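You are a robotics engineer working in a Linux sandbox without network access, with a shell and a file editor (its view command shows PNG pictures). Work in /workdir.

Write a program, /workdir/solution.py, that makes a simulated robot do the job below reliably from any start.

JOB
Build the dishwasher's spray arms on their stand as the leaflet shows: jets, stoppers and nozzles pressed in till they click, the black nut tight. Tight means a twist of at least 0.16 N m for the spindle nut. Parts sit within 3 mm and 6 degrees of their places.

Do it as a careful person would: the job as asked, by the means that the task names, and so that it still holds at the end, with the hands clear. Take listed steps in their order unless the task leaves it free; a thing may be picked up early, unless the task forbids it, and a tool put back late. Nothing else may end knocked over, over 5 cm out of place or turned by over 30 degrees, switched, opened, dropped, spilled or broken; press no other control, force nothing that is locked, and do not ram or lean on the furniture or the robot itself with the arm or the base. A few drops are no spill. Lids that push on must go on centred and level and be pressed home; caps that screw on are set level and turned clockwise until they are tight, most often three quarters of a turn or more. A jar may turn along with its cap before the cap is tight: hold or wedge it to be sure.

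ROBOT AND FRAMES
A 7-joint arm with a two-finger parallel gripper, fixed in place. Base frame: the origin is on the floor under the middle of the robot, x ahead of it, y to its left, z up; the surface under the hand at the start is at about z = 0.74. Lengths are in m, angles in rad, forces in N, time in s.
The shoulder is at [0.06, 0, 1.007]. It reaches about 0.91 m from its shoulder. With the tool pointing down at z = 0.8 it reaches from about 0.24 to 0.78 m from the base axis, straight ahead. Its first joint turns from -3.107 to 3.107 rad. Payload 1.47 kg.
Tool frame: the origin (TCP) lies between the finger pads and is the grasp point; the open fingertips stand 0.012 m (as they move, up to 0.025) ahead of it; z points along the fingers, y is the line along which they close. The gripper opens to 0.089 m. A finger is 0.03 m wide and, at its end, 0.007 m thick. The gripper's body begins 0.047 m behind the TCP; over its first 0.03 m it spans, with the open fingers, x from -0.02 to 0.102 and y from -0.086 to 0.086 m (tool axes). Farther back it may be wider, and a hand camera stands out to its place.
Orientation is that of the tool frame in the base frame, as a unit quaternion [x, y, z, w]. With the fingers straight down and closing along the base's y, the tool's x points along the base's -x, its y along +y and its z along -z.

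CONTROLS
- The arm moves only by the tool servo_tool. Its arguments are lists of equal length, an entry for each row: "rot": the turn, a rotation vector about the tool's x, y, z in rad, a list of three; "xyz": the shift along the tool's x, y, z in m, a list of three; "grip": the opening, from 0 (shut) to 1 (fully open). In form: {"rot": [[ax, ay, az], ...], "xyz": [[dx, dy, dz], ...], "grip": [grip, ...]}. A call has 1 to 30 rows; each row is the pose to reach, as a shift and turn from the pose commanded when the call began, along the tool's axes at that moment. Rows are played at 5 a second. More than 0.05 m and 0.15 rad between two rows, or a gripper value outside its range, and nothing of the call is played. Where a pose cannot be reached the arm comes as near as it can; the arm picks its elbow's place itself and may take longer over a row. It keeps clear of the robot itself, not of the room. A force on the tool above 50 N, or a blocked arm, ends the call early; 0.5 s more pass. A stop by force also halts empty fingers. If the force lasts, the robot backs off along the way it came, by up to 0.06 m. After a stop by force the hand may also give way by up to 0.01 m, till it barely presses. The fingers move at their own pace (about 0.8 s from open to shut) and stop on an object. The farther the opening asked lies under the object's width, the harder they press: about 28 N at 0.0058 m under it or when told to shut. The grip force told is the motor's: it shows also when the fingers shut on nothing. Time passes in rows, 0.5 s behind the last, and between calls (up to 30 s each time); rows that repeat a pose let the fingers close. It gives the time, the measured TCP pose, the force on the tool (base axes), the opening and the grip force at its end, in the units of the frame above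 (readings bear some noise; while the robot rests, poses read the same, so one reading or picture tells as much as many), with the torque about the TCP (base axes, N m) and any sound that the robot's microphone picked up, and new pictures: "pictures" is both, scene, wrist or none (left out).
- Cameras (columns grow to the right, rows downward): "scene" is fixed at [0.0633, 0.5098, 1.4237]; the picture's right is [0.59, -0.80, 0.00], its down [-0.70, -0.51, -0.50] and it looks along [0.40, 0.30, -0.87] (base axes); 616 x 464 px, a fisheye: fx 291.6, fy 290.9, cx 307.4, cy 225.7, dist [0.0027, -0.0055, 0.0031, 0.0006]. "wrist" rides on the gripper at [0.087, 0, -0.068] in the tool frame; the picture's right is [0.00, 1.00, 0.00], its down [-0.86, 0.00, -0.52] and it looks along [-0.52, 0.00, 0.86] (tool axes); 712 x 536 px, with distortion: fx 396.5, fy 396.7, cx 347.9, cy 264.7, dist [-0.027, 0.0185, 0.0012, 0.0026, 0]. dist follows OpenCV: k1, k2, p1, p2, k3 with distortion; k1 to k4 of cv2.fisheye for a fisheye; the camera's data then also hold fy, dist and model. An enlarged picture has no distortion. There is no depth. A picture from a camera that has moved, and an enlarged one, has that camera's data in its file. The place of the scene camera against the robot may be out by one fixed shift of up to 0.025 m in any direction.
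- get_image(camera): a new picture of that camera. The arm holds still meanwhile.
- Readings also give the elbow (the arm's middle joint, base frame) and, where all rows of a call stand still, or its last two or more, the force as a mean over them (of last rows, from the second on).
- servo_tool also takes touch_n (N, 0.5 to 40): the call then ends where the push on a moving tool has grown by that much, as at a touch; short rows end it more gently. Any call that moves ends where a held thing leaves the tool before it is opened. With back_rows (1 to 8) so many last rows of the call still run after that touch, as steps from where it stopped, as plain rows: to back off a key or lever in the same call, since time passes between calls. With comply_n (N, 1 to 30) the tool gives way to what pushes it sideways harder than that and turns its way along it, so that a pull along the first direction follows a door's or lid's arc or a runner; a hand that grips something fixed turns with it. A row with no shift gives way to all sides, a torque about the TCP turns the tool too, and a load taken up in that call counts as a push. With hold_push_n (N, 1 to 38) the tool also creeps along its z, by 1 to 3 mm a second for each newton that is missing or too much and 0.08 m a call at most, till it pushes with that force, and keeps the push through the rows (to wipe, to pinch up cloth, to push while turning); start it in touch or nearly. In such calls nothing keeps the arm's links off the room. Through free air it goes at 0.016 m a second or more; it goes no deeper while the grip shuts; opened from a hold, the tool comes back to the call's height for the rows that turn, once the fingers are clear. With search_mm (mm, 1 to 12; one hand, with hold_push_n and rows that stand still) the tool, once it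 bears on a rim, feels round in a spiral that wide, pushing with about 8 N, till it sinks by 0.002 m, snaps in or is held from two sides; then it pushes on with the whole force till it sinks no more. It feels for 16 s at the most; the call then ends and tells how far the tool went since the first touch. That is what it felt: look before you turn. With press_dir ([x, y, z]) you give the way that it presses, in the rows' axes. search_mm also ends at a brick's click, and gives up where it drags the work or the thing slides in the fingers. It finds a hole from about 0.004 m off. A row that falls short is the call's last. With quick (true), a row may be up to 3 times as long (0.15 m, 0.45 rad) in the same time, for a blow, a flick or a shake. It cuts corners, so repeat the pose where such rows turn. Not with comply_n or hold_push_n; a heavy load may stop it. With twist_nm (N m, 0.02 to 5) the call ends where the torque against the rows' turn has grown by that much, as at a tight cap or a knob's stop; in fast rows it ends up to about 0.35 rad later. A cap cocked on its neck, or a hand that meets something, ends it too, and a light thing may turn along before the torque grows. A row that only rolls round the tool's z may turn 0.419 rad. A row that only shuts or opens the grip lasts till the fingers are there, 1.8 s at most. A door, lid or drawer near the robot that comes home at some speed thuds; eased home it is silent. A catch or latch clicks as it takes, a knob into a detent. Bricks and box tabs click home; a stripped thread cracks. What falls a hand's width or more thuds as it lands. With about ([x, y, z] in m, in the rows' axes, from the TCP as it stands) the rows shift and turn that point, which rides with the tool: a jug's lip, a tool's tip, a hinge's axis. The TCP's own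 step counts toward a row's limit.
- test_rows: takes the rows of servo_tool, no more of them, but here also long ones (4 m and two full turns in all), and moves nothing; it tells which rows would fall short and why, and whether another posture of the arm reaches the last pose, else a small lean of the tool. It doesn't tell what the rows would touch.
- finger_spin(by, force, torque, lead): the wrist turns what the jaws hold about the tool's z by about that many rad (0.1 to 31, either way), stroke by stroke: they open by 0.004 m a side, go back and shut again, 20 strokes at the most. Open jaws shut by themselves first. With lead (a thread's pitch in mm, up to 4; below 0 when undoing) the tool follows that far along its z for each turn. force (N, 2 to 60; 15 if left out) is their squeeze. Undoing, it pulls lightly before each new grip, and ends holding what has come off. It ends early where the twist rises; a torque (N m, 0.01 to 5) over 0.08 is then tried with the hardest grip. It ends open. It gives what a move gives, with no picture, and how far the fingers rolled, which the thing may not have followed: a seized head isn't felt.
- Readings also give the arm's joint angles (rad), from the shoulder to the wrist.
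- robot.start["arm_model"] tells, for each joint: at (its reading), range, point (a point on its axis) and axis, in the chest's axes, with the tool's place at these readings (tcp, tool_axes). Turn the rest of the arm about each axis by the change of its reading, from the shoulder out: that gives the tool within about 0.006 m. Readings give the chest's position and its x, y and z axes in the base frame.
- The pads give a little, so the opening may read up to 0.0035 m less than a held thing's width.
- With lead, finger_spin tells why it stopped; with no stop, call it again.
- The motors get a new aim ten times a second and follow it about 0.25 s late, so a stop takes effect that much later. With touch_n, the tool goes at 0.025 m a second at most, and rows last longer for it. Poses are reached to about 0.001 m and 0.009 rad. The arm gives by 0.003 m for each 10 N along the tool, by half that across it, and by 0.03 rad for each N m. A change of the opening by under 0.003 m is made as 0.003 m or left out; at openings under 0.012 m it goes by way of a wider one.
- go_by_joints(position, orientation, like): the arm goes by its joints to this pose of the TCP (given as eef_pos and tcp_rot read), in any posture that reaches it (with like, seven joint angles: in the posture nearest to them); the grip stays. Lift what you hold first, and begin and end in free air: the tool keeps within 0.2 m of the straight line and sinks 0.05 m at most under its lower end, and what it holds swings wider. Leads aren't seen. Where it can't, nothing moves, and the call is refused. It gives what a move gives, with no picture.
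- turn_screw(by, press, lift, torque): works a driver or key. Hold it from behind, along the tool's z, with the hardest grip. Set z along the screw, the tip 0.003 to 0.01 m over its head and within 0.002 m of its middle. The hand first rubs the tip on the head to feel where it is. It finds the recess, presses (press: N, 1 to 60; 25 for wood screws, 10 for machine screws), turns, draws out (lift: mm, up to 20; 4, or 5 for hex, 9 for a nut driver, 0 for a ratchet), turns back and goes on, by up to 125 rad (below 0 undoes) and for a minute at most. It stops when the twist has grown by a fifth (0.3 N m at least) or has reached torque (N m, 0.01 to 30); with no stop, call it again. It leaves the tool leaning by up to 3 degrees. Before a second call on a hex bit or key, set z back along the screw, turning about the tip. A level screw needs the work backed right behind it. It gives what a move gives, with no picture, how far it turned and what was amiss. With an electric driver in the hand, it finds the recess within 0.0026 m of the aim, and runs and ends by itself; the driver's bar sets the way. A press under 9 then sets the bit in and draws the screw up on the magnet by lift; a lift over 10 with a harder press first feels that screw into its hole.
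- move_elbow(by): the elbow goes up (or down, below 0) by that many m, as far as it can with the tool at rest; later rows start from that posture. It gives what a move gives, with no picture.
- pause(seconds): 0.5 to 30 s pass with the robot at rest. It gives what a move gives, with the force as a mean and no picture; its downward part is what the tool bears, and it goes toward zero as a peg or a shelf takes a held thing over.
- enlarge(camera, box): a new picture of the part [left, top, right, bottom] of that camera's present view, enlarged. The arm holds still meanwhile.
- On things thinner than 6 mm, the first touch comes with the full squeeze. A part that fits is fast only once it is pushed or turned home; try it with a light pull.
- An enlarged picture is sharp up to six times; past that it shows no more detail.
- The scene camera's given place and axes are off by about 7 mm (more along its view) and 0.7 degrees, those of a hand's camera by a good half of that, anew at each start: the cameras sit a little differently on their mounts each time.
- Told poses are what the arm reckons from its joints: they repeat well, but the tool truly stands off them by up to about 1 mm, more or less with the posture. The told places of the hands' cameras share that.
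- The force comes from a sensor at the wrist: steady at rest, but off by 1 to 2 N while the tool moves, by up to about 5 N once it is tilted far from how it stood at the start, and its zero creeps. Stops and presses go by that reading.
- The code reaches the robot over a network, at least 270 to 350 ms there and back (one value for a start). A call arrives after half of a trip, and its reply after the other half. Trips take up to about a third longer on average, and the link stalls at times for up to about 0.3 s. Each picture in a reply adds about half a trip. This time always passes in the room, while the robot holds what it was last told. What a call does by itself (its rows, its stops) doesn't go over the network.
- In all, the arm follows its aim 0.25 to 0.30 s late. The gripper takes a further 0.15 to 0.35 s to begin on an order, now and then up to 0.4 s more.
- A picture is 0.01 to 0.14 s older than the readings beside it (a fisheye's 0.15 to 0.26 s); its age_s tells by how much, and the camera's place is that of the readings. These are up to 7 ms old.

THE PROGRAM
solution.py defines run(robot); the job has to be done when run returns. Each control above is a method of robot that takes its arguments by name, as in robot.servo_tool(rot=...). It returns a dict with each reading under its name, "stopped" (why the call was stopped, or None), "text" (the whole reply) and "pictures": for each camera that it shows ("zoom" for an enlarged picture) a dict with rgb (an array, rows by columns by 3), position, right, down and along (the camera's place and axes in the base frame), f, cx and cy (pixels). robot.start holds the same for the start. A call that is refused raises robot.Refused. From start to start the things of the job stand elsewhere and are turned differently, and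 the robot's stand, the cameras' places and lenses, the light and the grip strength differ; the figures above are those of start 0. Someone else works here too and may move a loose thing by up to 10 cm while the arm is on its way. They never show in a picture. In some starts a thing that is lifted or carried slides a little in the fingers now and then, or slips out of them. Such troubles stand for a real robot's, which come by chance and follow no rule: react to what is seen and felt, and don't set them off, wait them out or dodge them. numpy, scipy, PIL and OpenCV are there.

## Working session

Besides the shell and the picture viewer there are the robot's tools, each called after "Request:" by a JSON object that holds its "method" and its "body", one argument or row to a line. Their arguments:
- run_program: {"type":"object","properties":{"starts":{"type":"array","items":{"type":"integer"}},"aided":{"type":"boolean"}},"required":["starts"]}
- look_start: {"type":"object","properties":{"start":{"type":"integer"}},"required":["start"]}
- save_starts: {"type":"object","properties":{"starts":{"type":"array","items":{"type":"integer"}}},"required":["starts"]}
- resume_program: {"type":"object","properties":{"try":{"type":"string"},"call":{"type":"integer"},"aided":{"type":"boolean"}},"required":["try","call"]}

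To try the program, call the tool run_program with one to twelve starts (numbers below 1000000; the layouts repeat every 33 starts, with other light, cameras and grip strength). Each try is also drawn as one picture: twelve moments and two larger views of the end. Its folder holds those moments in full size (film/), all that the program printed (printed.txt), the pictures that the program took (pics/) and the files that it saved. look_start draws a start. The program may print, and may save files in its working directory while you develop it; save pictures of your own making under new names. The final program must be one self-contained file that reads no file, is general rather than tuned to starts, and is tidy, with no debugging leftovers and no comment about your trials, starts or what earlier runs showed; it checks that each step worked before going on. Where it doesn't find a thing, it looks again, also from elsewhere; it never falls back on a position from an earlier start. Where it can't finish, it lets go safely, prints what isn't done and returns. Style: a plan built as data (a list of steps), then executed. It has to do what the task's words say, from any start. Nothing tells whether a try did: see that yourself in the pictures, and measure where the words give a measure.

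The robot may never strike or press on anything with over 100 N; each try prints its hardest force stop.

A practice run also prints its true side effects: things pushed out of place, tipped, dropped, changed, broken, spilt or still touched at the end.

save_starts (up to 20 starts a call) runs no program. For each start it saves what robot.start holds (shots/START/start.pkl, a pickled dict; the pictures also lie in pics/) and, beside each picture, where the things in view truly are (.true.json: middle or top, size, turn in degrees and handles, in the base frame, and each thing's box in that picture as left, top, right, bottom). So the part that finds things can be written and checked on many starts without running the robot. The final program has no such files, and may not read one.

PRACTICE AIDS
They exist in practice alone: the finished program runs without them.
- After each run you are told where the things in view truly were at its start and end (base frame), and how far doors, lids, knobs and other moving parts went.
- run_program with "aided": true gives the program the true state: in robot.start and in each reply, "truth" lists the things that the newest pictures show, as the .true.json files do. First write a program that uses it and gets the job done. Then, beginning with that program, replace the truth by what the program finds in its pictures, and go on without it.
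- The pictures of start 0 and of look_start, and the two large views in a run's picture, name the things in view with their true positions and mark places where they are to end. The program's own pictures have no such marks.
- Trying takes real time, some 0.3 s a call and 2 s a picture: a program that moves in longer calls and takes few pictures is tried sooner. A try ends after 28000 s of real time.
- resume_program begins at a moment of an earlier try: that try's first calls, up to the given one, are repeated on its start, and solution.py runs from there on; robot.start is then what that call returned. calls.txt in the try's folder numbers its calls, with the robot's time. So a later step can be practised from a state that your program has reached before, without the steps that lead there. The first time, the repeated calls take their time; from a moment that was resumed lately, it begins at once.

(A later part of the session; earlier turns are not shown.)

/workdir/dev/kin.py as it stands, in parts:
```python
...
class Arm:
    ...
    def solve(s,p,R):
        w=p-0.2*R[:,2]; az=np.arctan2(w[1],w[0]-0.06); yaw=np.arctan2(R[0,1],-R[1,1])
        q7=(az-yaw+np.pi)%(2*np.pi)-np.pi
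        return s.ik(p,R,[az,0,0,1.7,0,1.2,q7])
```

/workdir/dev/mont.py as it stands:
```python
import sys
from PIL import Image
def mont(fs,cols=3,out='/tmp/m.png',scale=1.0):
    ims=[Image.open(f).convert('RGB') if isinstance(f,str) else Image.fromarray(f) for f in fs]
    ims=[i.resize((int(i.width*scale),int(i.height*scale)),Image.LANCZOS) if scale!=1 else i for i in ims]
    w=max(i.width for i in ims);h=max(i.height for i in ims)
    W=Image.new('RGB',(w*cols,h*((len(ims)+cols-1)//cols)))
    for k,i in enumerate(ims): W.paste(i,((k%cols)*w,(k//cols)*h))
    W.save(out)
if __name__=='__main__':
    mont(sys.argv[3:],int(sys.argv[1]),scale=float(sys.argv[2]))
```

Request:
{"method": "run_program", "body": {
  "starts": [33,34,35],
  "aided": true
}}

```text
start 33: the program ran to its end; ended at 72 s after 54 calls; force stops 0; side effects: none; picture: runs/025_start33/film.png
truly, at the start (base frame, m): bearing ring middle [0.57, 0.134, 0.744], turned 30.0 degrees; wash arm middle [0.553, 0.374, 0.749], turned 138.0 degrees; spacer middle [0.778, 0.053, 0.753], turned -165.0 degrees; rinse arm middle [0.358, 0.278, 0.748], turned -39.0 degrees; bearing ring middle [0.676, -0.085, 0.744], turned -159.0 degrees; wash jet middle [0.363, 0.656, 0.749], turned 111.0 degrees; wash jet middle [0.481, 0.358, 0.748], turned 26.0 degrees; wash jet middle [0.121, 0.415, 0.748], turned 146.0 degrees; wash jet middle [0.4, 0.37, 0.756], turned -100.0 degrees; wash jet middle [0.419, 0.544, 0.748], turned 75.0 degrees; flush stopper middle [0.208, 0.682, 0.748], turned -154.0 degrees; flush stopper middle [0.383, 0.452, 0.748], turned -178.0 degrees; rinse nozzle middle [0.721, -0.045, 0.747], turned 98.0 degrees; rinse nozzle middle [0.424, 0.099, 0.747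], turned -21.0 degrees; rinse nozzle middle [0.73, 0.212, 0.747], turned -33.0 degrees; rinse nozzle middle [0.765, 0.121, 0.747], turned -88.0 degrees
truly, at the end (base frame, m): bearing ring middle [0.57, 0.134, 0.744], turned 30.0 degrees; wash arm middle [0.553, 0.374, 0.749], turned 138.0 degrees; spacer middle [0.778, 0.053, 0.753], turned -165.0 degrees; rinse arm middle [0.358, 0.278, 0.748], turned -39.0 degrees; bearing ring middle [0.676, -0.085, 0.744], turned -159.0 degrees; wash jet middle [0.363, 0.656, 0.749], turned 111.0 degrees; wash jet middle [0.481, 0.358, 0.748], turned 26.0 degrees; wash jet middle [0.121, 0.415, 0.748], turned 146.0 degrees; wash jet middle [0.4, 0.37, 0.756], turned -100.0 degrees; wash jet middle [0.419, 0.544, 0.748], turned 75.0 degrees; flush stopper middle [0.208, 0.682, 0.748], turned -154.0 degrees; flush stopper middle [0.383, 0.452, 0.748], turned -178.0 degrees; rinse nozzle middle [0.721, -0.045, 0.747], turned 98.0 degrees; rinse nozzle middle [0.424, 0.099, 0.747], turned -21.0 degrees; spindle nut middle [0.621, 0.184, 0.75], turned -37.0 degrees; jet board middle [0.247, 0.53, 0.747], turned -45.0 degrees
16 24

start 34: the program ran to its end; ended at 72 s after 52 calls; force stops 0; side effects: none; picture: runs/025_start34/film.png
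truly, at the start (base frame, m): bearing ring middle [0.459, -0.397, 0.744], turned 88.0 degrees; wash arm middle [0.702, 0.05, 0.749], turned -86.0 degrees; spacer middle [0.642, -0.271, 0.753], turned 99.0 degrees; rinse arm middle [0.478, 0.034, 0.748], turned -88.0 degrees; bearing ring middle [0.527, -0.16, 0.744], turned 145.0 degrees; wash jet middle [0.53, 0.043, 0.748], turned 160.0 degrees; wash jet middle [0.618, 0.068, 0.756], turned -38.0 degrees; wash jet middle [0.532, 0.216, 0.748], turned 49.0 degrees; wash jet middle [0.837, 0.24, 0.748], turned -29.0 degrees; wash jet middle [0.558, 0.406, 0.748], turned 13.0 degrees; wash jet middle [0.813, 0.311, 0.748], turned -32.0 degrees; flush stopper middle [0.646, 0.395, 0.748], turned 162.0 degrees; flush stopper middle [0.443, 0.375, 0.748], turned 3.0 degrees; rinse nozzle middle [0.622, -0.004, 0.755], turned -47.0 degrees; rinse nozzle middle [0.538, -0.227, 0.747], turned -158.0 degrees; rinse nozzle middle [0.668, -0.386, 0.747], turned -38.0 degrees
truly, at the end (base frame, m): bearing ring middle [0.459, -0.397, 0.744], turned 88.0 degrees; wash arm middle [0.702, 0.05, 0.749], turned -86.0 degrees; spacer middle [0.642, -0.271, 0.753], turned 99.0 degrees; rinse arm middle [0.478, 0.034, 0.748], turned -88.0 degrees; bearing ring middle [0.527, -0.16, 0.744], turned 145.0 degrees; wash jet middle [0.53, 0.043, 0.748], turned 160.0 degrees; wash jet middle [0.532, 0.216, 0.748], turned 49.0 degrees; wash jet middle [0.558, 0.406, 0.748], turned 13.0 degrees; flush stopper middle [0.646, 0.395, 0.748], turned 162.0 degrees; flush stopper middle [0.443, 0.375, 0.748], turned 3.0 degrees; rinse nozzle middle [0.538, -0.227, 0.747], turned -158.0 degrees; rinse nozzle middle [0.668, -0.386, 0.747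], turned -38.0 degrees; rinse nozzle middle [0.447, -0.16, 0.747], turned 151.0 degrees; spindle nut middle [0.524, -0.464, 0.75], turned 136.0 degrees; jet board middle [0.6, 0.3, 0.747], turned -90.0 degrees
16 24

start 35: the program ran to its end; ended at 61 s after 48 calls; force stops 0; side effects: none; picture: runs/025_start35/film.png
truly, at the start (base frame, m): bearing ring middle [0.657, 0.22, 0.744], turned -59.0 degrees; wash arm middle [0.394, 0.445, 0.749], turned -46.0 degrees; spacer middle [0.401, 0.224, 0.753], turned -81.0 degrees; rinse arm middle [0.227, 0.303, 0.748], turned -44.0 degrees; bearing ring middle [0.716, 0.319, 0.744], turned -98.0 degrees; wash jet middle [0.269, 0.651, 0.748], turned -65.0 degrees; wash jet middle [0.242, 0.619, 0.748], turned 151.0 degrees; wash jet middle [0.349, 0.449, 0.748], turned -151.0 degrees; wash jet middle [0.209, 0.552, 0.752], turned 59.0 degrees; wash jet middle [0.15, 0.738, 0.748], turned 88.0 degrees; wash jet middle [-0.015, 0.535, 0.748], turned -41.0 degrees; flush stopper middle [0.039, 0.46, 0.748], turned 23.0 degrees; flush stopper middle [0.243, 0.406, 0.756], turned 146.0 degrees; rinse nozzle middle [0.381, 0.305, 0.755], turned -130.0 degrees; rinse nozzle middle [0.581, 0.201, 0.747], turned -31.0 degrees; rinse nozzle middle [0.198, 0.263, 0.747], turned -63.0 degrees
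truly, at the end (base frame, m): bearing ring middle [0.657, 0.22, 0.744], turned -59.0 degrees; wash arm middle [0.394, 0.445, 0.749], turned -46.0 degrees; spacer middle [0.401, 0.224, 0.753], turned -81.0 degrees; rinse arm middle [0.227, 0.303, 0.748], turned -44.0 degrees; wash jet middle [0.269, 0.651, 0.748], turned -65.0 degrees; wash jet middle [0.242, 0.619, 0.748], turned 151.0 degrees; wash jet middle [0.349, 0.449, 0.748], turned -151.0 degrees; wash jet middle [0.209, 0.552, 0.752], turned 59.0 degrees; wash jet middle [0.15, 0.738, 0.748], turned 88.0 degrees; wash jet middle [-0.015, 0.535, 0.748], turned -41.0 degrees; flush stopper middle [0.039, 0.46, 0.748], turned 23.0 degrees; flush stopper middle [0.243, 0.406, 0.756], turned 146.0 degrees; rinse nozzle middle [0.198, 0.263, 0.747], turned -63.0 degrees; spindle nut middle [0.571, 0.012, 0.75], turned 62.0 degrees; jet board middle [0.106, 0.601, 0.747], turned -45.0 degrees
no ik [0.3331 0.1675 0.9169]
no ik [0.2088 0.2837 0.9169]
16 22
```

```bash
cd /workdir/dev; cat > data.py <<'E'
import pickle,glob,cv2,numpy as np
def load(n):
    f=sorted(glob.glob(f'/workdir/runs/*_start{n}/log.pkl'))[-1]
    L,T=pickle.load(open(f,'rb'))
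    for p in L: p['rgb']=cv2.imdecode(p['rgb'],cv2.IMREAD_COLOR)
    return L,T
E
python3 - <<'E'
from data import load
from mont import mont
L,T=load(35)
mont([p['rgb'] for p in L[:8]],3,scale=0.7)
mont([p['rgb'] for p in L[8:]],5,'/tmp/m2.png',scale=0.45)
E
```

```text
(no output)
```

View /tmp/m.png

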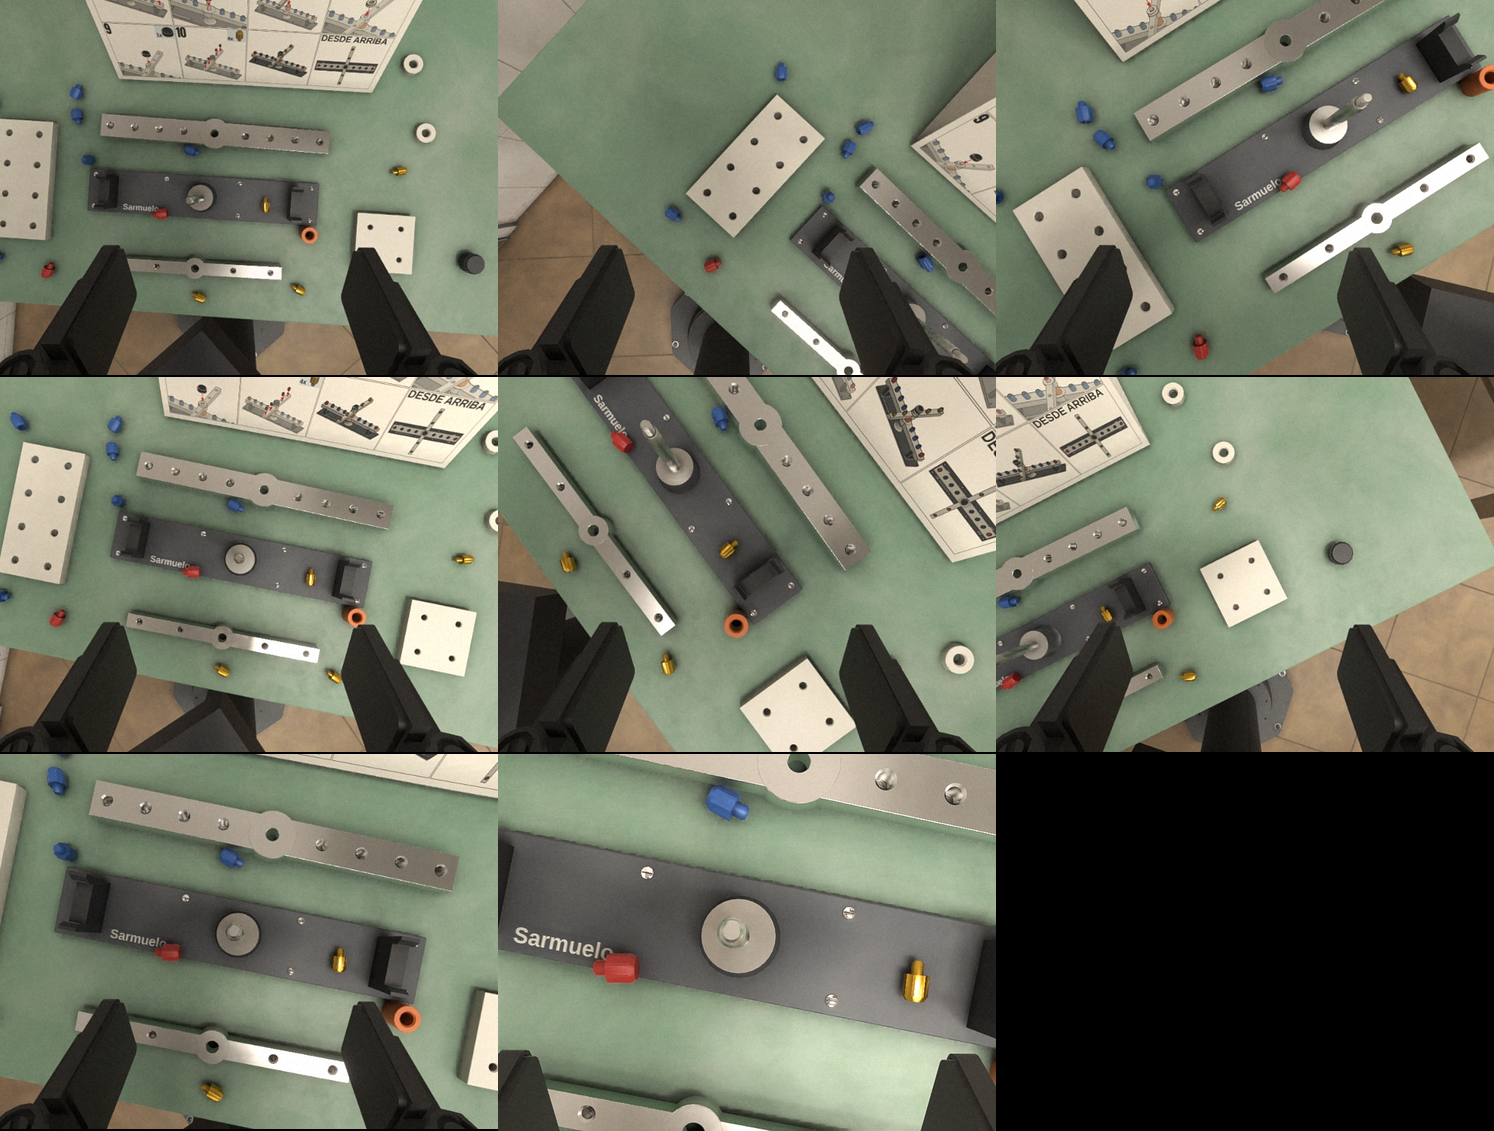

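View /tmp/m2.png

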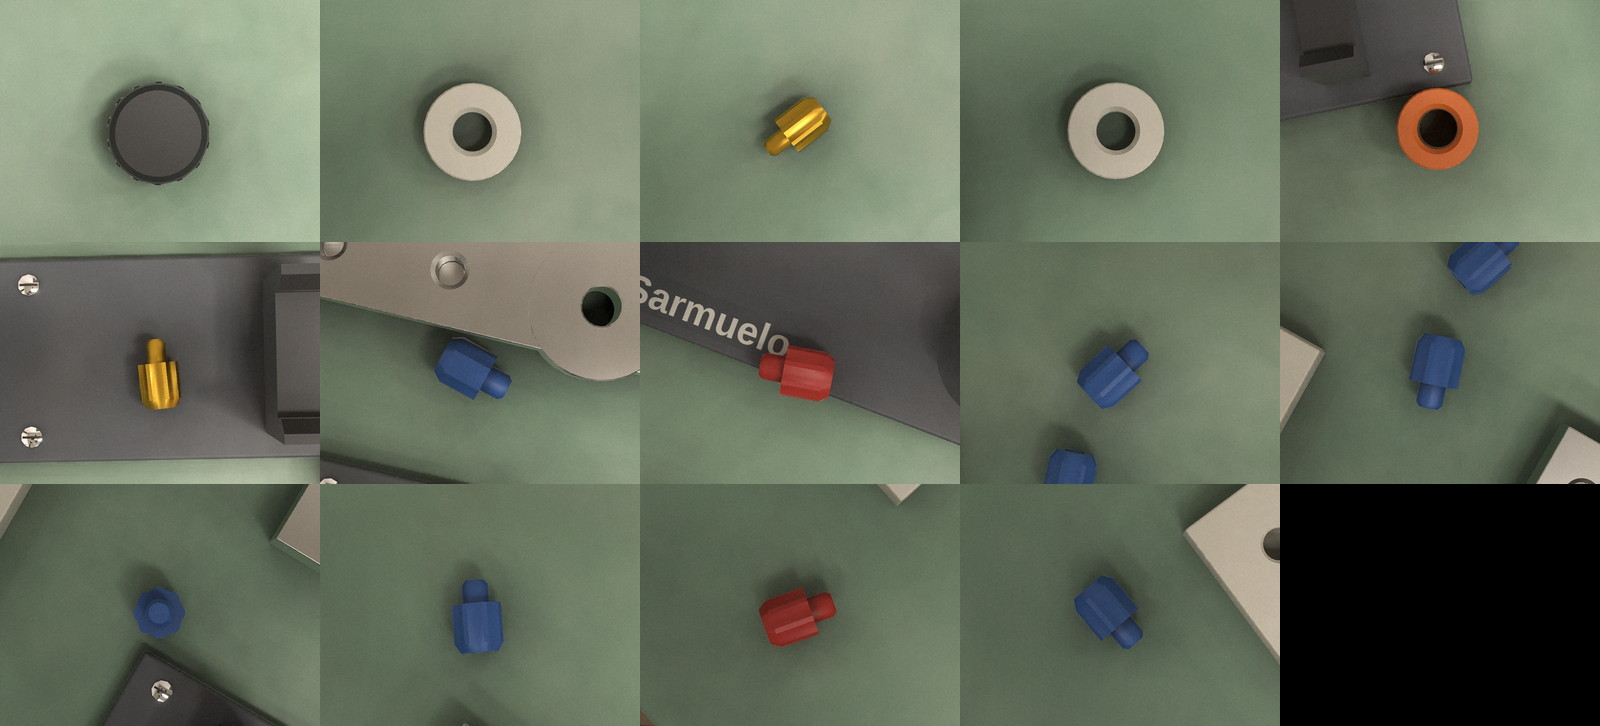

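```bash
cd /workdir/dev; sed -i 's/        return s.ik(p,R,\[az,0,0,1.7,0,1.2,q7\])/        for sd in ([az,0,0,1.7,0,1.2,q7],[az,-0.4,0,2.7,0,-0.3,q7],[az,0,0,2.5,0,0.2,q7]):\n            q=s.ik(p,R,sd,margin=0.03)\n            if q is not None: return q/' kin.py; tail -5 kin.py; cat lib0.py kin.py d1.py > ../solution.py
```

```text
        w=p-0.2*R[:,2]; az=np.arctan2(w[1],w[0]-0.06); yaw=np.arctan2(R[0,1],-R[1,1])
        q7=(az-yaw+np.pi)%(2*np.pi)-np.pi
        for sd in ([az,0,0,1.7,0,1.2,q7],[az,-0.4,0,2.7,0,-0.3,q7],[az,0,0,2.5,0,0.2,q7]):
            q=s.ik(p,R,sd,margin=0.03)
            if q is not None: return q
```

Request:
{"method": "run_program", "body": {
  "starts": [36,37,38,39,40,41,42,43,44,45],
  "aided": true
}}

```text
start 36: the program ran to its end; ended at 69 s after 51 calls; force stops 0; side effects: none; picture: runs/026_start36/film.png
truly, at the start (base frame, m): bearing ring middle [0.623, 0.317, 0.744], turned -79.0 degrees; wash arm middle [0.326, 0.52, 0.749], turned -52.0 degrees; spacer middle [0.609, 0.432, 0.753], turned 161.0 degrees; rinse arm middle [0.199, 0.336, 0.748], turned -43.0 degrees; bearing ring middle [0.584, 0.217, 0.744], turned 9.0 degrees; wash jet middle [0.134, 0.468, 0.749], turned -164.0 degrees; wash jet middle [-0.004, 0.517, 0.749], turned 13.0 degrees; wash jet middle [-0.007, 0.487, 0.749], turned -85.0 degrees; wash jet middle [0.338, 0.626, 0.748], turned 86.0 degrees; wash jet middle [0.257, 0.696, 0.748], turned -143.0 degrees; wash jet middle [0.245, 0.495, 0.756], turned -106.0 degrees; flush stopper middle [-0.087, 0.664, 0.748], turned 80.0 degrees; flush stopper middle [0.039, 0.559, 0.748], turned 67.0 degrees; rinse nozzle middle [0.433, 0.071, 0.747], turned -148.0 degrees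; rinse nozzle middle [0.153, 0.291, 0.747], turned -142.0 degrees; rinse nozzle middle [0.032, 0.454, 0.747], turned 80.0 degrees
truly, at the end (base frame, m): bearing ring middle [0.623, 0.317, 0.744], turned -79.0 degrees; wash arm middle [0.326, 0.52, 0.749], turned -52.0 degrees; spacer middle [0.609, 0.432, 0.753], turned 161.0 degrees; rinse arm middle [0.199, 0.336, 0.748], turned -43.0 degrees; bearing ring middle [0.584, 0.217, 0.744], turned 9.0 degrees; wash jet middle [0.134, 0.468, 0.749], turned -164.0 degrees; wash jet middle [-0.004, 0.517, 0.749], turned 13.0 degrees; wash jet middle [-0.007, 0.487, 0.749], turned -85.0 degrees; wash jet middle [0.338, 0.626, 0.748], turned 86.0 degrees; wash jet middle [0.257, 0.696, 0.748], turned -143.0 degrees; wash jet middle [0.245, 0.495, 0.756], turned -106.0 degrees; flush stopper middle [-0.087, 0.664, 0.748], turned 80.0 degrees; flush stopper middle [0.039, 0.559, 0.748], turned 67.0 degrees; rinse nozzle middle [0.153, 0.291, 0.747], turned -142.0 degrees; rinse nozzle middle [0.032, 0.454, 0.747], turned 80.0 degrees; rinse nozzle middle [0.48, 0.138, 0.747], turned 150.0 degrees
15 23

start 37: the program ran to its end; ended at 68 s after 53 calls; force stops 0; side effects: none; picture: runs/026_start37/film.png
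truly, at the start (base frame, m): bearing ring middle [0.441, -0.02, 0.744], turned 90.0 degrees; wash arm middle [0.553, 0.325, 0.749], turned -55.0 degrees; spacer middle [0.803, 0.016, 0.753], turned 150.0 degrees; rinse arm middle [0.328, 0.15, 0.748], turned 134.0 degrees; bearing ring middle [0.803, 0.233, 0.744], turned -20.0 degrees; wash jet middle [0.185, 0.338, 0.748], turned 91.0 degrees; wash jet middle [0.234, 0.363, 0.749], turned 173.0 degrees; wash jet middle [0.127, 0.607, 0.748], turned 139.0 degrees; wash jet middle [0.311, 0.261, 0.748], turned -23.0 degrees; wash jet middle [0.029, 0.447, 0.748], turned -9.0 degrees; wash jet middle [0.381, 0.482, 0.748], turned 108.0 degrees; flush stopper middle [0.271, 0.681, 0.748], turned -122.0 degrees; flush stopper middle [0.344, 0.459, 0.748], turned 104.0 degrees; rinse nozzle middle [0.738, 0.108, 0.747], turned 100.0 degrees; rinse nozzle middle [0.57, -0.092, 0.747], turned 6.0 degrees; rinse nozzle middle [0.677, 0.116, 0.747], turned -7.0 degrees
truly, at the end (base frame, m): bearing ring middle [0.441, -0.02, 0.744], turned 90.0 degrees; wash arm middle [0.553, 0.325, 0.749], turned -55.0 degrees; spacer middle [0.803, 0.016, 0.753], turned 150.0 degrees; rinse arm middle [0.328, 0.15, 0.748], turned 134.0 degrees; bearing ring middle [0.803, 0.233, 0.744], turned -20.0 degrees; wash jet middle [0.185, 0.338, 0.748], turned 91.0 degrees; wash jet middle [0.234, 0.363, 0.749], turned 173.0 degrees; wash jet middle [0.127, 0.607, 0.748], turned 139.0 degrees; wash jet middle [0.311, 0.261, 0.748], turned -23.0 degrees; wash jet middle [0.029, 0.447, 0.748], turned -9.0 degrees; wash jet middle [0.381, 0.482, 0.748], turned 108.0 degrees; flush stopper middle [0.271, 0.681, 0.748], turned -122.0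 degrees; flush stopper middle [0.344, 0.459, 0.748], turned 104.0 degrees; rinse nozzle middle [0.738, 0.108, 0.747], turned 100.0 degrees; rinse nozzle middle [0.57, -0.092, 0.747], turned 6.0 degrees; rinse nozzle middle [0.677, 0.116, 0.747], turned -7.0 degrees
14 22

start 38: the program ran to its end; ended at 71 s after 53 calls; force stops 0; side effects: none; picture: runs/026_start38/film.png
truly, at the start (base frame, m): bearing ring middle [0.446, 0.12, 0.744], turned 123.0 degrees; wash arm middle [0.483, 0.377, 0.749], turned -65.0 degrees; spacer middle [0.74, 0.238, 0.753], turned -176.0 degrees; rinse arm middle [0.295, 0.182, 0.748], turned -50.0 degrees; bearing ring middle [0.653, 0.219, 0.744], turned -69.0 degrees; wash jet middle [0.263, 0.647, 0.748], turned 83.0 degrees; wash jet middle [0.265, 0.459, 0.756], turned 65.0 degrees; wash jet middle [0.296, 0.314, 0.748], turned 38.0 degrees; wash jet middle [0.162, 0.361, 0.748], turned 136.0 degrees; flush stopper middle [0.34, 0.57, 0.748], turned 117.0 degrees; flush stopper middle [0.316, 0.376, 0.756], turned -175.0 degrees; rinse nozzle middle [0.407, 0.154, 0.747], turned -73.0 degrees; rinse nozzle middle [0.417, 0.205, 0.747], turned -5.0 degrees; rinse nozzle middle [0.365, 0.214, 0.747], turned -100.0 degrees; rinse nozzle middle [0.477, 0.052, 0.747], turned -120.0 degrees; spindle nut middle [0.626, 0.152, 0.75], turned -100.0 degrees
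truly, at the end (base frame, m): bearing ring middle [0.446, 0.12, 0.744], turned 123.0 degrees; wash arm middle [0.483, 0.377, 0.749], turned -65.0 degrees; spacer middle [0.74, 0.238, 0.753], turned -176.0 degrees; rinse arm middle [0.295, 0.182, 0.748], turned -50.0 degrees; bearing ring middle [0.653, 0.219, 0.744], turned -69.0 degrees; wash jet middle [0.263, 0.647, 0.748], turned 83.0 degrees; wash jet middle [0.265, 0.459, 0.756], turned 65.0 degrees; wash jet middle [0.145, 0.646, 0.749], turned -155.0 degrees; wash jet middle [0.296, 0.314, 0.748], turned 38.0 degrees; wash jet middle [0.086, 0.578, 0.748], turned 154.0 degrees; flush stopper middle [0.34, 0.57, 0.748], turned 117.0 degrees; flush stopper middle [0.316, 0.376, 0.756], turned -175.0 degrees; rinse nozzle middle [0.407, 0.154, 0.747], turned -73.0 degrees; rinse nozzle middle [0.417, 0.205, 0.747], turned -5.0 degrees; rinse nozzle middle [0.365, 0.214, 0.747], turned -100.0 degrees; spindle nut middle [0.626, 0.152, 0.75], turned -100.0 degrees
16 24

start 39: the program ran to its end; ended at 70 s after 52 calls; force stops 0; side effects: none; picture: runs/026_start39/film.png
truly, at the start (base frame, m): bearing ring middle [0.587, -0.102, 0.744], turned 122.0 degrees; wash arm middle [0.485, 0.331, 0.749], turned -46.0 degrees; spacer middle [0.732, 0.174, 0.753], turned 142.0 degrees; rinse arm middle [0.323, 0.147, 0.748], turned -48.0 degrees; bearing ring middle [0.814, 0.023, 0.744], turned -150.0 degrees; wash jet middle [0.342, 0.604, 0.749], turned -108.0 degrees; wash jet middle [0.295, 0.276, 0.748], turned 161.0 degrees; wash jet middle [0.385, 0.326, 0.756], turned 45.0 degrees; wash jet middle [0.054, 0.455, 0.748], turned 17.0 degrees; wash jet middle [0.214,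 0.34, 0.748], turned 9.0 degrees; wash jet middle [0.537, 0.404, 0.748], turned 102.0 degrees; flush stopper middle [0.439, 0.491, 0.748], turned -54.0 degrees; flush stopper middle [0.179, 0.369, 0.748], turned 13.0 degrees; rinse nozzle middle [0.784, 0.187, 0.747], turned 11.0 degrees; rinse nozzle middle [0.477, 0.12, 0.747], turned -174.0 degrees; rinse nozzle middle [0.628, 0.274, 0.747], turned 130.0 degrees
truly, at the end (base frame, m): bearing ring middle [0.587, -0.102, 0.744], turned 122.0 degrees; wash arm middle [0.485, 0.331, 0.749], turned -46.0 degrees; spacer middle [0.732, 0.174, 0.753], turned 142.0 degrees; rinse arm middle [0.323, 0.147, 0.748], turned -48.0 degrees; bearing ring middle [0.814, 0.023, 0.744], turned -150.0 degrees; wash jet middle [0.342, 0.604, 0.749], turned -108.0 degrees; wash jet middle [0.295, 0.276, 0.748], turned 161.0 degrees; wash jet middle [0.385, 0.326, 0.756], turned 45.0 degrees; wash jet middle [0.054, 0.455, 0.748], turned 17.0 degrees; wash jet middle [0.214, 0.34, 0.748], turned 9.0 degrees; wash jet middle [0.537, 0.404, 0.748], turned 102.0 degrees; flush stopper middle [0.439, 0.491, 0.748], turned -54.0 degrees; flush stopper middle [0.179, 0.369, 0.748], turned 13.0 degrees; spindle nut middle [0.823, 0.295, 0.75], turned 21.0 degrees; jet board middle [0.212, 0.495, 0.747], turned -45.0 degrees
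16 24

start 40: the program ran to its end; ended at 61 s after 48 calls; force stops 0; side effects: none; picture: runs/026_start40/film.png
truly, at the start (base frame, m): bearing ring middle [0.477, 0.04, 0.744], turned 48.0 degrees; wash arm middle [0.455, 0.342, 0.749], turned 140.0 degrees; spacer middle [0.516, 0.1, 0.753], turned 38.0 degrees; rinse arm middle [0.331, 0.183, 0.748], turned -42.0 degrees; bearing ring middle [0.355, 0.248, 0.744], turned 81.0 degrees; wash jet middle [0.412, 0.562, 0.748], turned 124.0 degrees; wash jet middle [0.184, 0.301, 0.748], turned -92.0 degrees; wash jet middle [0.295, 0.325, 0.748], turned -163.0 degrees; wash jet middle [0.118, 0.401, 0.748], turned 98.0 degrees; wash jet middle [0.231, 0.338, 0.748], turned -18.0 degrees; wash jet middle [0.068, 0.414, 0.748], turned 22.0 degrees; flush stopper middle [0.159, 0.355, 0.748], turned 119.0 degrees; flush stopper middle [0.215, 0.381, 0.748], turned -152.0 degrees; rinse nozzle middle [0.428, 0.203, 0.747], turned -116.0 degrees; rinse nozzle middle [0.65, 0.165, 0.747], turned 141.0 degrees; rinse nozzle middle [0.689, -0.088, 0.747], turned 47.0 degrees
truly, at the end (base frame, m): bearing ring middle [0.477, 0.04, 0.744], turned 48.0 degrees; wash arm middle [0.455, 0.342, 0.749], turned 140.0 degrees; spacer middle [0.516, 0.1, 0.753], turned 38.0 degrees; rinse arm middle [0.331, 0.183, 0.748], turned -42.0 degrees; bearing ring middle [0.355, 0.248, 0.744], turned 81.0 degrees; wash jet middle [0.412, 0.562, 0.748], turned 124.0 degrees; wash jet middle [0.184, 0.301, 0.748], turned -92.0 degrees; wash jet middle [0.295, 0.325, 0.748], turned -163.0 degrees; wash jet middle [0.118, 0.401, 0.748], turned 98.0 degrees; wash jet middle [0.231, 0.338, 0.748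], turned -18.0 degrees; wash jet middle [0.068, 0.414, 0.748], turned 22.0 degrees; flush stopper middle [0.159, 0.355, 0.748], turned 119.0 degrees; flush stopper middle [0.215, 0.381, 0.748], turned -152.0 degrees; rinse nozzle middle [0.428, 0.203, 0.747], turned -116.0 degrees; rinse nozzle middle [0.65, 0.165, 0.747], turned 141.0 degrees; rinse nozzle middle [0.689, -0.088, 0.747], turned 47.0 degrees
14 22

start 41: the program ran to its end; ended at 68 s after 54 calls; force stops 0; side effects: none; picture: runs/026_start41/film.png
truly, at the start (base frame, m): bearing ring middle [0.741, 0.29, 0.744], turned 1.0 degrees; wash arm middle [0.529, 0.552, 0.749], turned -43.0 degrees; spacer middle [0.832, 0.203, 0.753], turned 97.0 degrees; rinse arm middle [0.338, 0.331, 0.748], turned -44.0 degrees; bearing ring middle [0.587, 0.02, 0.744], turned -91.0 degrees; wash jet middle [0.297, 0.787, 0.748], turned -95.0 degrees; wash jet middle [0.093, 0.543, 0.748], turned 162.0 degrees; wash jet middle [0.263, 0.737, 0.748], turned 133.0 degrees; wash jet middle [0.106, 0.636, 0.748], turned 17.0 degrees; wash jet middle [0.454, 0.526, 0.748], turned 22.0 degrees; wash jet middle [0.45, 0.428, 0.756], turned -115.0 degrees; flush stopper middle [0.137, 0.501, 0.748], turned 145.0 degrees; flush stopper middle [0.372, 0.618, 0.748], turned -120.0 degrees; rinse nozzle middle [0.516, 0.187, 0.747], turned -92.0 degrees; rinse nozzle middle [0.54, 0.099, 0.747], turned -127.0 degrees; rinse nozzle middle [0.541, 0.405, 0.747], turned 120.0 degrees
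truly, at the end (base frame, m): bearing ring middle [0.741, 0.29, 0.744], turned 1.0 degrees; wash arm middle [0.529, 0.552, 0.749], turned -43.0 degrees; spacer middle [0.832, 0.203, 0.753], turned 97.0 degrees; rinse arm middle [0.338, 0.331, 0.748], turned -44.0 degrees; bearing ring middle [0.587, 0.02, 0.744], turned -91.0 degrees; wash jet middle [0.297, 0.787, 0.748], turned -95.0 degrees; wash jet middle [0.093, 0.543, 0.748], turned 162.0 degrees; wash jet middle [0.263, 0.737, 0.748], turned 133.0 degrees; wash jet middle [0.106, 0.636, 0.748], turned 17.0 degrees; wash jet middle [0.454, 0.526, 0.748], turned 22.0 degrees; wash jet middle [0.45, 0.428, 0.756], turned -115.0 degrees; flush stopper middle [0.137, 0.501, 0.748], turned 145.0 degrees; flush stopper middle [0.372, 0.618, 0.748], turned -120.0 degrees; spindle nut middle [0.699, -0.003, 0.75], turned 35.0 degrees; jet board middle [0.247, 0.601, 0.747], turned -45.0 degrees
16 24

start 42: the program ran to its end; ended at 74 s after 52 calls; force stops 0; side effects: none; picture: runs/026_start42/film.png
truly, at the start (base frame, m): bearing ring middle [0.784, 0.03, 0.744], turned 107.0 degrees; wash arm middle [0.525, 0.375, 0.749], turned 135.0 degrees; spacer middle [0.843, 0.149, 0.753], turned -140.0 degrees; rinse arm middle [0.342, 0.215, 0.748], turned 124.0 degrees; bearing ring middle [0.486, 0.099, 0.744], turned -101.0 degrees; wash jet middle [0.243, 0.448, 0.748], turned 45.0 degrees; wash jet middle [0.194, 0.261, 0.748], turned -134.0 degrees; wash jet middle [0.301, 0.506, 0.748], turned 158.0 degrees; wash jet middle [0.225, 0.221, 0.748], turned 177.0 degrees; wash jet middle [0.416, 0.409, 0.748], turned -116.0 degrees; flush stopper middle [0.22, 0.381, 0.748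], turned -101.0 degrees; flush stopper middle [0.354, 0.319, 0.756], turned 180.0 degrees; rinse nozzle middle [0.476, 0.239, 0.755], turned 136.0 degrees; rinse nozzle middle [0.653, 0.122, 0.747], turned -147.0 degrees; rinse nozzle middle [0.605, 0.13, 0.747], turned 110.0 degrees; rinse nozzle middle [0.629, 0.191, 0.747], turned 39.0 degrees
truly, at the end (base frame, m): bearing ring middle [0.784, 0.03, 0.744], turned 107.0 degrees; wash arm middle [0.525, 0.375, 0.749], turned 135.0 degrees; spacer middle [0.843, 0.149, 0.753], turned -140.0 degrees; wash jet middle [0.243, 0.448, 0.748], turned 45.0 degrees; wash jet middle [0.194, 0.261, 0.748], turned -134.0 degrees; wash jet middle [0.301, 0.506, 0.748], turned 158.0 degrees; wash jet middle [0.225, 0.221, 0.748], turned 177.0 degrees; wash jet middle [0.416, 0.409, 0.748], turned -116.0 degrees; wash jet middle [0.221, 0.578, 0.748], turned -135.0 degrees; flush stopper middle [0.22, 0.381, 0.748], turned -101.0 degrees; rinse nozzle middle [0.653, 0.122, 0.747], turned -147.0 degrees; rinse nozzle middle [0.605, 0.13, 0.747], turned 110.0 degrees; rinse nozzle middle [0.629, 0.191, 0.747], turned 39.0 degrees; jet board middle [0.148, 0.449, 0.747], turned -44.0 degrees
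15 23

start 43: the program ran to its end; ended at 70 s after 52 calls; force stops 0; side effects: none; picture: runs/026_start43/film.png
truly, at the start (base frame, m): bearing ring middle [0.703, -0.153, 0.744], turned -133.0 degrees; wash arm middle [0.554, 0.313, 0.749], turned -46.0 degrees; spacer middle [0.766, 0.007, 0.753], turned -151.0 degrees; rinse arm middle [0.415, 0.126, 0.748], turned -50.0 degrees; bearing ring middle [0.835, 0.008, 0.744], turned -45.0 degrees; wash jet middle [0.302, 0.446, 0.758], turned 62.0 degrees; wash jet middle [0.5, 0.194, 0.756], turned 172.0 degrees; wash jet middle [0.44, 0.519, 0.748], turned -109.0 degrees; wash jet middle [0.418, 0.567, 0.748], turned -121.0 degrees; wash jet middle [0.258, 0.589, 0.748], turned 66.0 degrees; wash jet middle [0.412, 0.305, 0.756], turned -57.0 degrees; flush stopper middle [0.138, 0.352, 0.748], turned -23.0 degrees; flush stopper middle [0.386, 0.204, 0.749], turned 23.0 degrees; rinse nozzle middle [0.769, 0.095, 0.747], turned 58.0 degrees; rinse nozzle middle [0.842, 0.124, 0.747], turned 160.0 degrees; rinse nozzle middle [0.846, 0.233, 0.747], turned 85.0 degrees
truly, at the end (base frame, m): bearing ring middle [0.703, -0.153, 0.744], turned -133.0 degrees; wash arm middle [0.554, 0.313, 0.749], turned -46.0 degrees; spacer middle [0.766, 0.007, 0.753], turned -151.0 degrees; rinse arm middle [0.415, 0.126, 0.748], turned -50.0 degrees; bearing ring middle [0.835, 0.008, 0.744], turned -45.0 degrees; wash jet middle [0.302, 0.446, 0.758], turned 62.0 degrees; wash jet middle [0.5, 0.194, 0.756], turned 172.0 degrees; wash jet middle [0.412, 0.305, 0.756], turned -57.0 degrees; flush stopper middle [0.138, 0.352, 0.748], turned -23.0 degrees; flush stopper middle [0.386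, 0.204, 0.749], turned 23.0 degrees; rinse nozzle middle [0.769, 0.095, 0.747], turned 58.0 degrees; rinse nozzle middle [0.842, 0.124, 0.747], turned 160.0 degrees; rinse nozzle middle [0.846, 0.233, 0.747], turned 85.0 degrees; spindle nut middle [0.757, 0.164, 0.75], turned 178.0 degrees; jet board middle [0.266, 0.445, 0.747], turned -44.0 degrees
16 24

start 44: the program ran to its end; ended at 68 s after 52 calls; force stops 0; side effects: none; picture: runs/026_start44/film.png
truly, at the start (base frame, m): bearing ring middle [0.599, 0.021, 0.744], turned -152.0 degrees; wash arm middle [0.565, 0.475, 0.749], turned 117.0 degrees; spacer middle [0.8, 0.244, 0.753], turned 34.0 degrees; rinse arm middle [0.398, 0.281, 0.748], turned -50.0 degrees; bearing ring middle [0.818, 0.173, 0.744], turned -50.0 degrees; wash jet middle [0.265, 0.399, 0.749], turned 34.0 degrees; wash jet middle [0.147, 0.503, 0.748], turned -62.0 degrees; wash jet middle [0.283, 0.437, 0.748], turned 137.0 degrees; wash jet middle [0.145, 0.558, 0.748], turned 156.0 degrees; wash jet middle [0.195, 0.624, 0.748], turned 35.0 degrees; wash jet middle [0.412, 0.666, 0.748], turned 129.0 degrees; flush stopper middle [0.225, 0.44, 0.748], turned -170.0 degrees; flush stopper middle [0.489, 0.268, 0.748], turned -47.0 degrees; rinse nozzle middle [0.468, 0.126, 0.747], turned -94.0 degrees; rinse nozzle middle [0.721, 0.276, 0.747], turned 72.0 degrees; rinse nozzle middle [0.862, 0.213, 0.747], turned 94.0 degrees
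truly, at the end (base frame, m): bearing ring middle [0.599, 0.021, 0.744], turned -152.0 degrees; wash arm middle [0.565, 0.475, 0.749], turned 117.0 degrees; spacer middle [0.8, 0.244, 0.753], turned 34.0 degrees; rinse arm middle [0.398, 0.281, 0.748], turned -50.0 degrees; bearing ring middle [0.818, 0.173, 0.744], turned -50.0 degrees; wash jet middle [0.147, 0.503, 0.748], turned -62.0 degrees; wash jet middle [0.145, 0.558, 0.748], turned 156.0 degrees; wash jet middle [0.195, 0.624, 0.748], turned 35.0 degrees; wash jet middle [0.412, 0.666, 0.748], turned 129.0 degrees; flush stopper middle [0.225, 0.44, 0.748], turned -170.0 degrees; flush stopper middle [0.489, 0.268, 0.748], turned -47.0 degrees; spindle nut middle [0.565, 0.139, 0.75], turned -170.0 degrees; jet board middle [0.283, 0.566, 0.747], turned -45.0 degrees
16 24

start 45: the program ran to its end; ended at 71 s after 52 calls; force stops 0; side effects: none; picture: runs/026_start45/film.png
truly, at the start (base frame, m): bearing ring middle [0.805, -0.071, 0.744], turned -30.0 degrees; wash arm middle [0.569, 0.286, 0.749], turned -44.0 degrees; spacer middle [0.819, 0.167, 0.753], turned 55.0 degrees; rinse arm middle [0.379, 0.14, 0.748], turned -51.0 degrees; bearing ring middle [0.652, 0.295, 0.744], turned -36.0 degrees; wash jet middle [0.224, 0.262, 0.748], turned 149.0 degrees; wash jet middle [0.355, 0.076, 0.749], turned -16.0 degrees; wash jet middle [0.453, 0.119, 0.749], turned 81.0 degrees; wash jet middle [0.421, 0.32, 0.756], turned 178.0 degrees; wash jet middle [0.245, 0.184, 0.748], turned -147.0 degrees; wash jet middle [0.606, 0.369, 0.748], turned -87.0 degrees; flush stopper middle [0.29, 0.308, 0.748], turned -5.0 degrees; flush stopper middle [0.49, 0.457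, 0.748], turned 106.0 degrees; rinse nozzle middle [0.791, 0.084, 0.747], turned -172.0 degrees; rinse nozzle middle [0.575, 0.181, 0.747], turned -47.0 degrees; rinse nozzle middle [0.556, -0.051, 0.747], turned 55.0 degrees
truly, at the end (base frame, m): bearing ring middle [0.805, -0.071, 0.744], turned -30.0 degrees; wash arm middle [0.569, 0.286, 0.749], turned -44.0 degrees; spacer middle [0.819, 0.167, 0.753], turned 55.0 degrees; rinse arm middle [0.379, 0.14, 0.748], turned -51.0 degrees; bearing ring middle [0.652, 0.295, 0.744], turned -36.0 degrees; wash jet middle [0.224, 0.262, 0.748], turned 149.0 degrees; wash jet middle [0.355, 0.076, 0.749], turned -16.0 degrees; wash jet middle [0.453, 0.119, 0.749], turned 81.0 degrees; wash jet middle [0.421, 0.32, 0.756], turned 178.0 degrees; wash jet middle [0.245, 0.184, 0.748], turned -147.0 degrees; wash jet middle [0.606, 0.369, 0.748], turned -87.0 degrees; flush stopper middle [0.29, 0.308, 0.748], turned -5.0 degrees; rinse nozzle middle [0.791, 0.084, 0.747], turned -172.0 degrees; rinse nozzle middle [0.575, 0.181, 0.747], turned -47.0 degrees; rinse nozzle middle [0.556, -0.051, 0.747], turned 55.0 degrees; rinse nozzle middle [0.738, 0.243, 0.747], turned 77.0 degrees
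15 23
```

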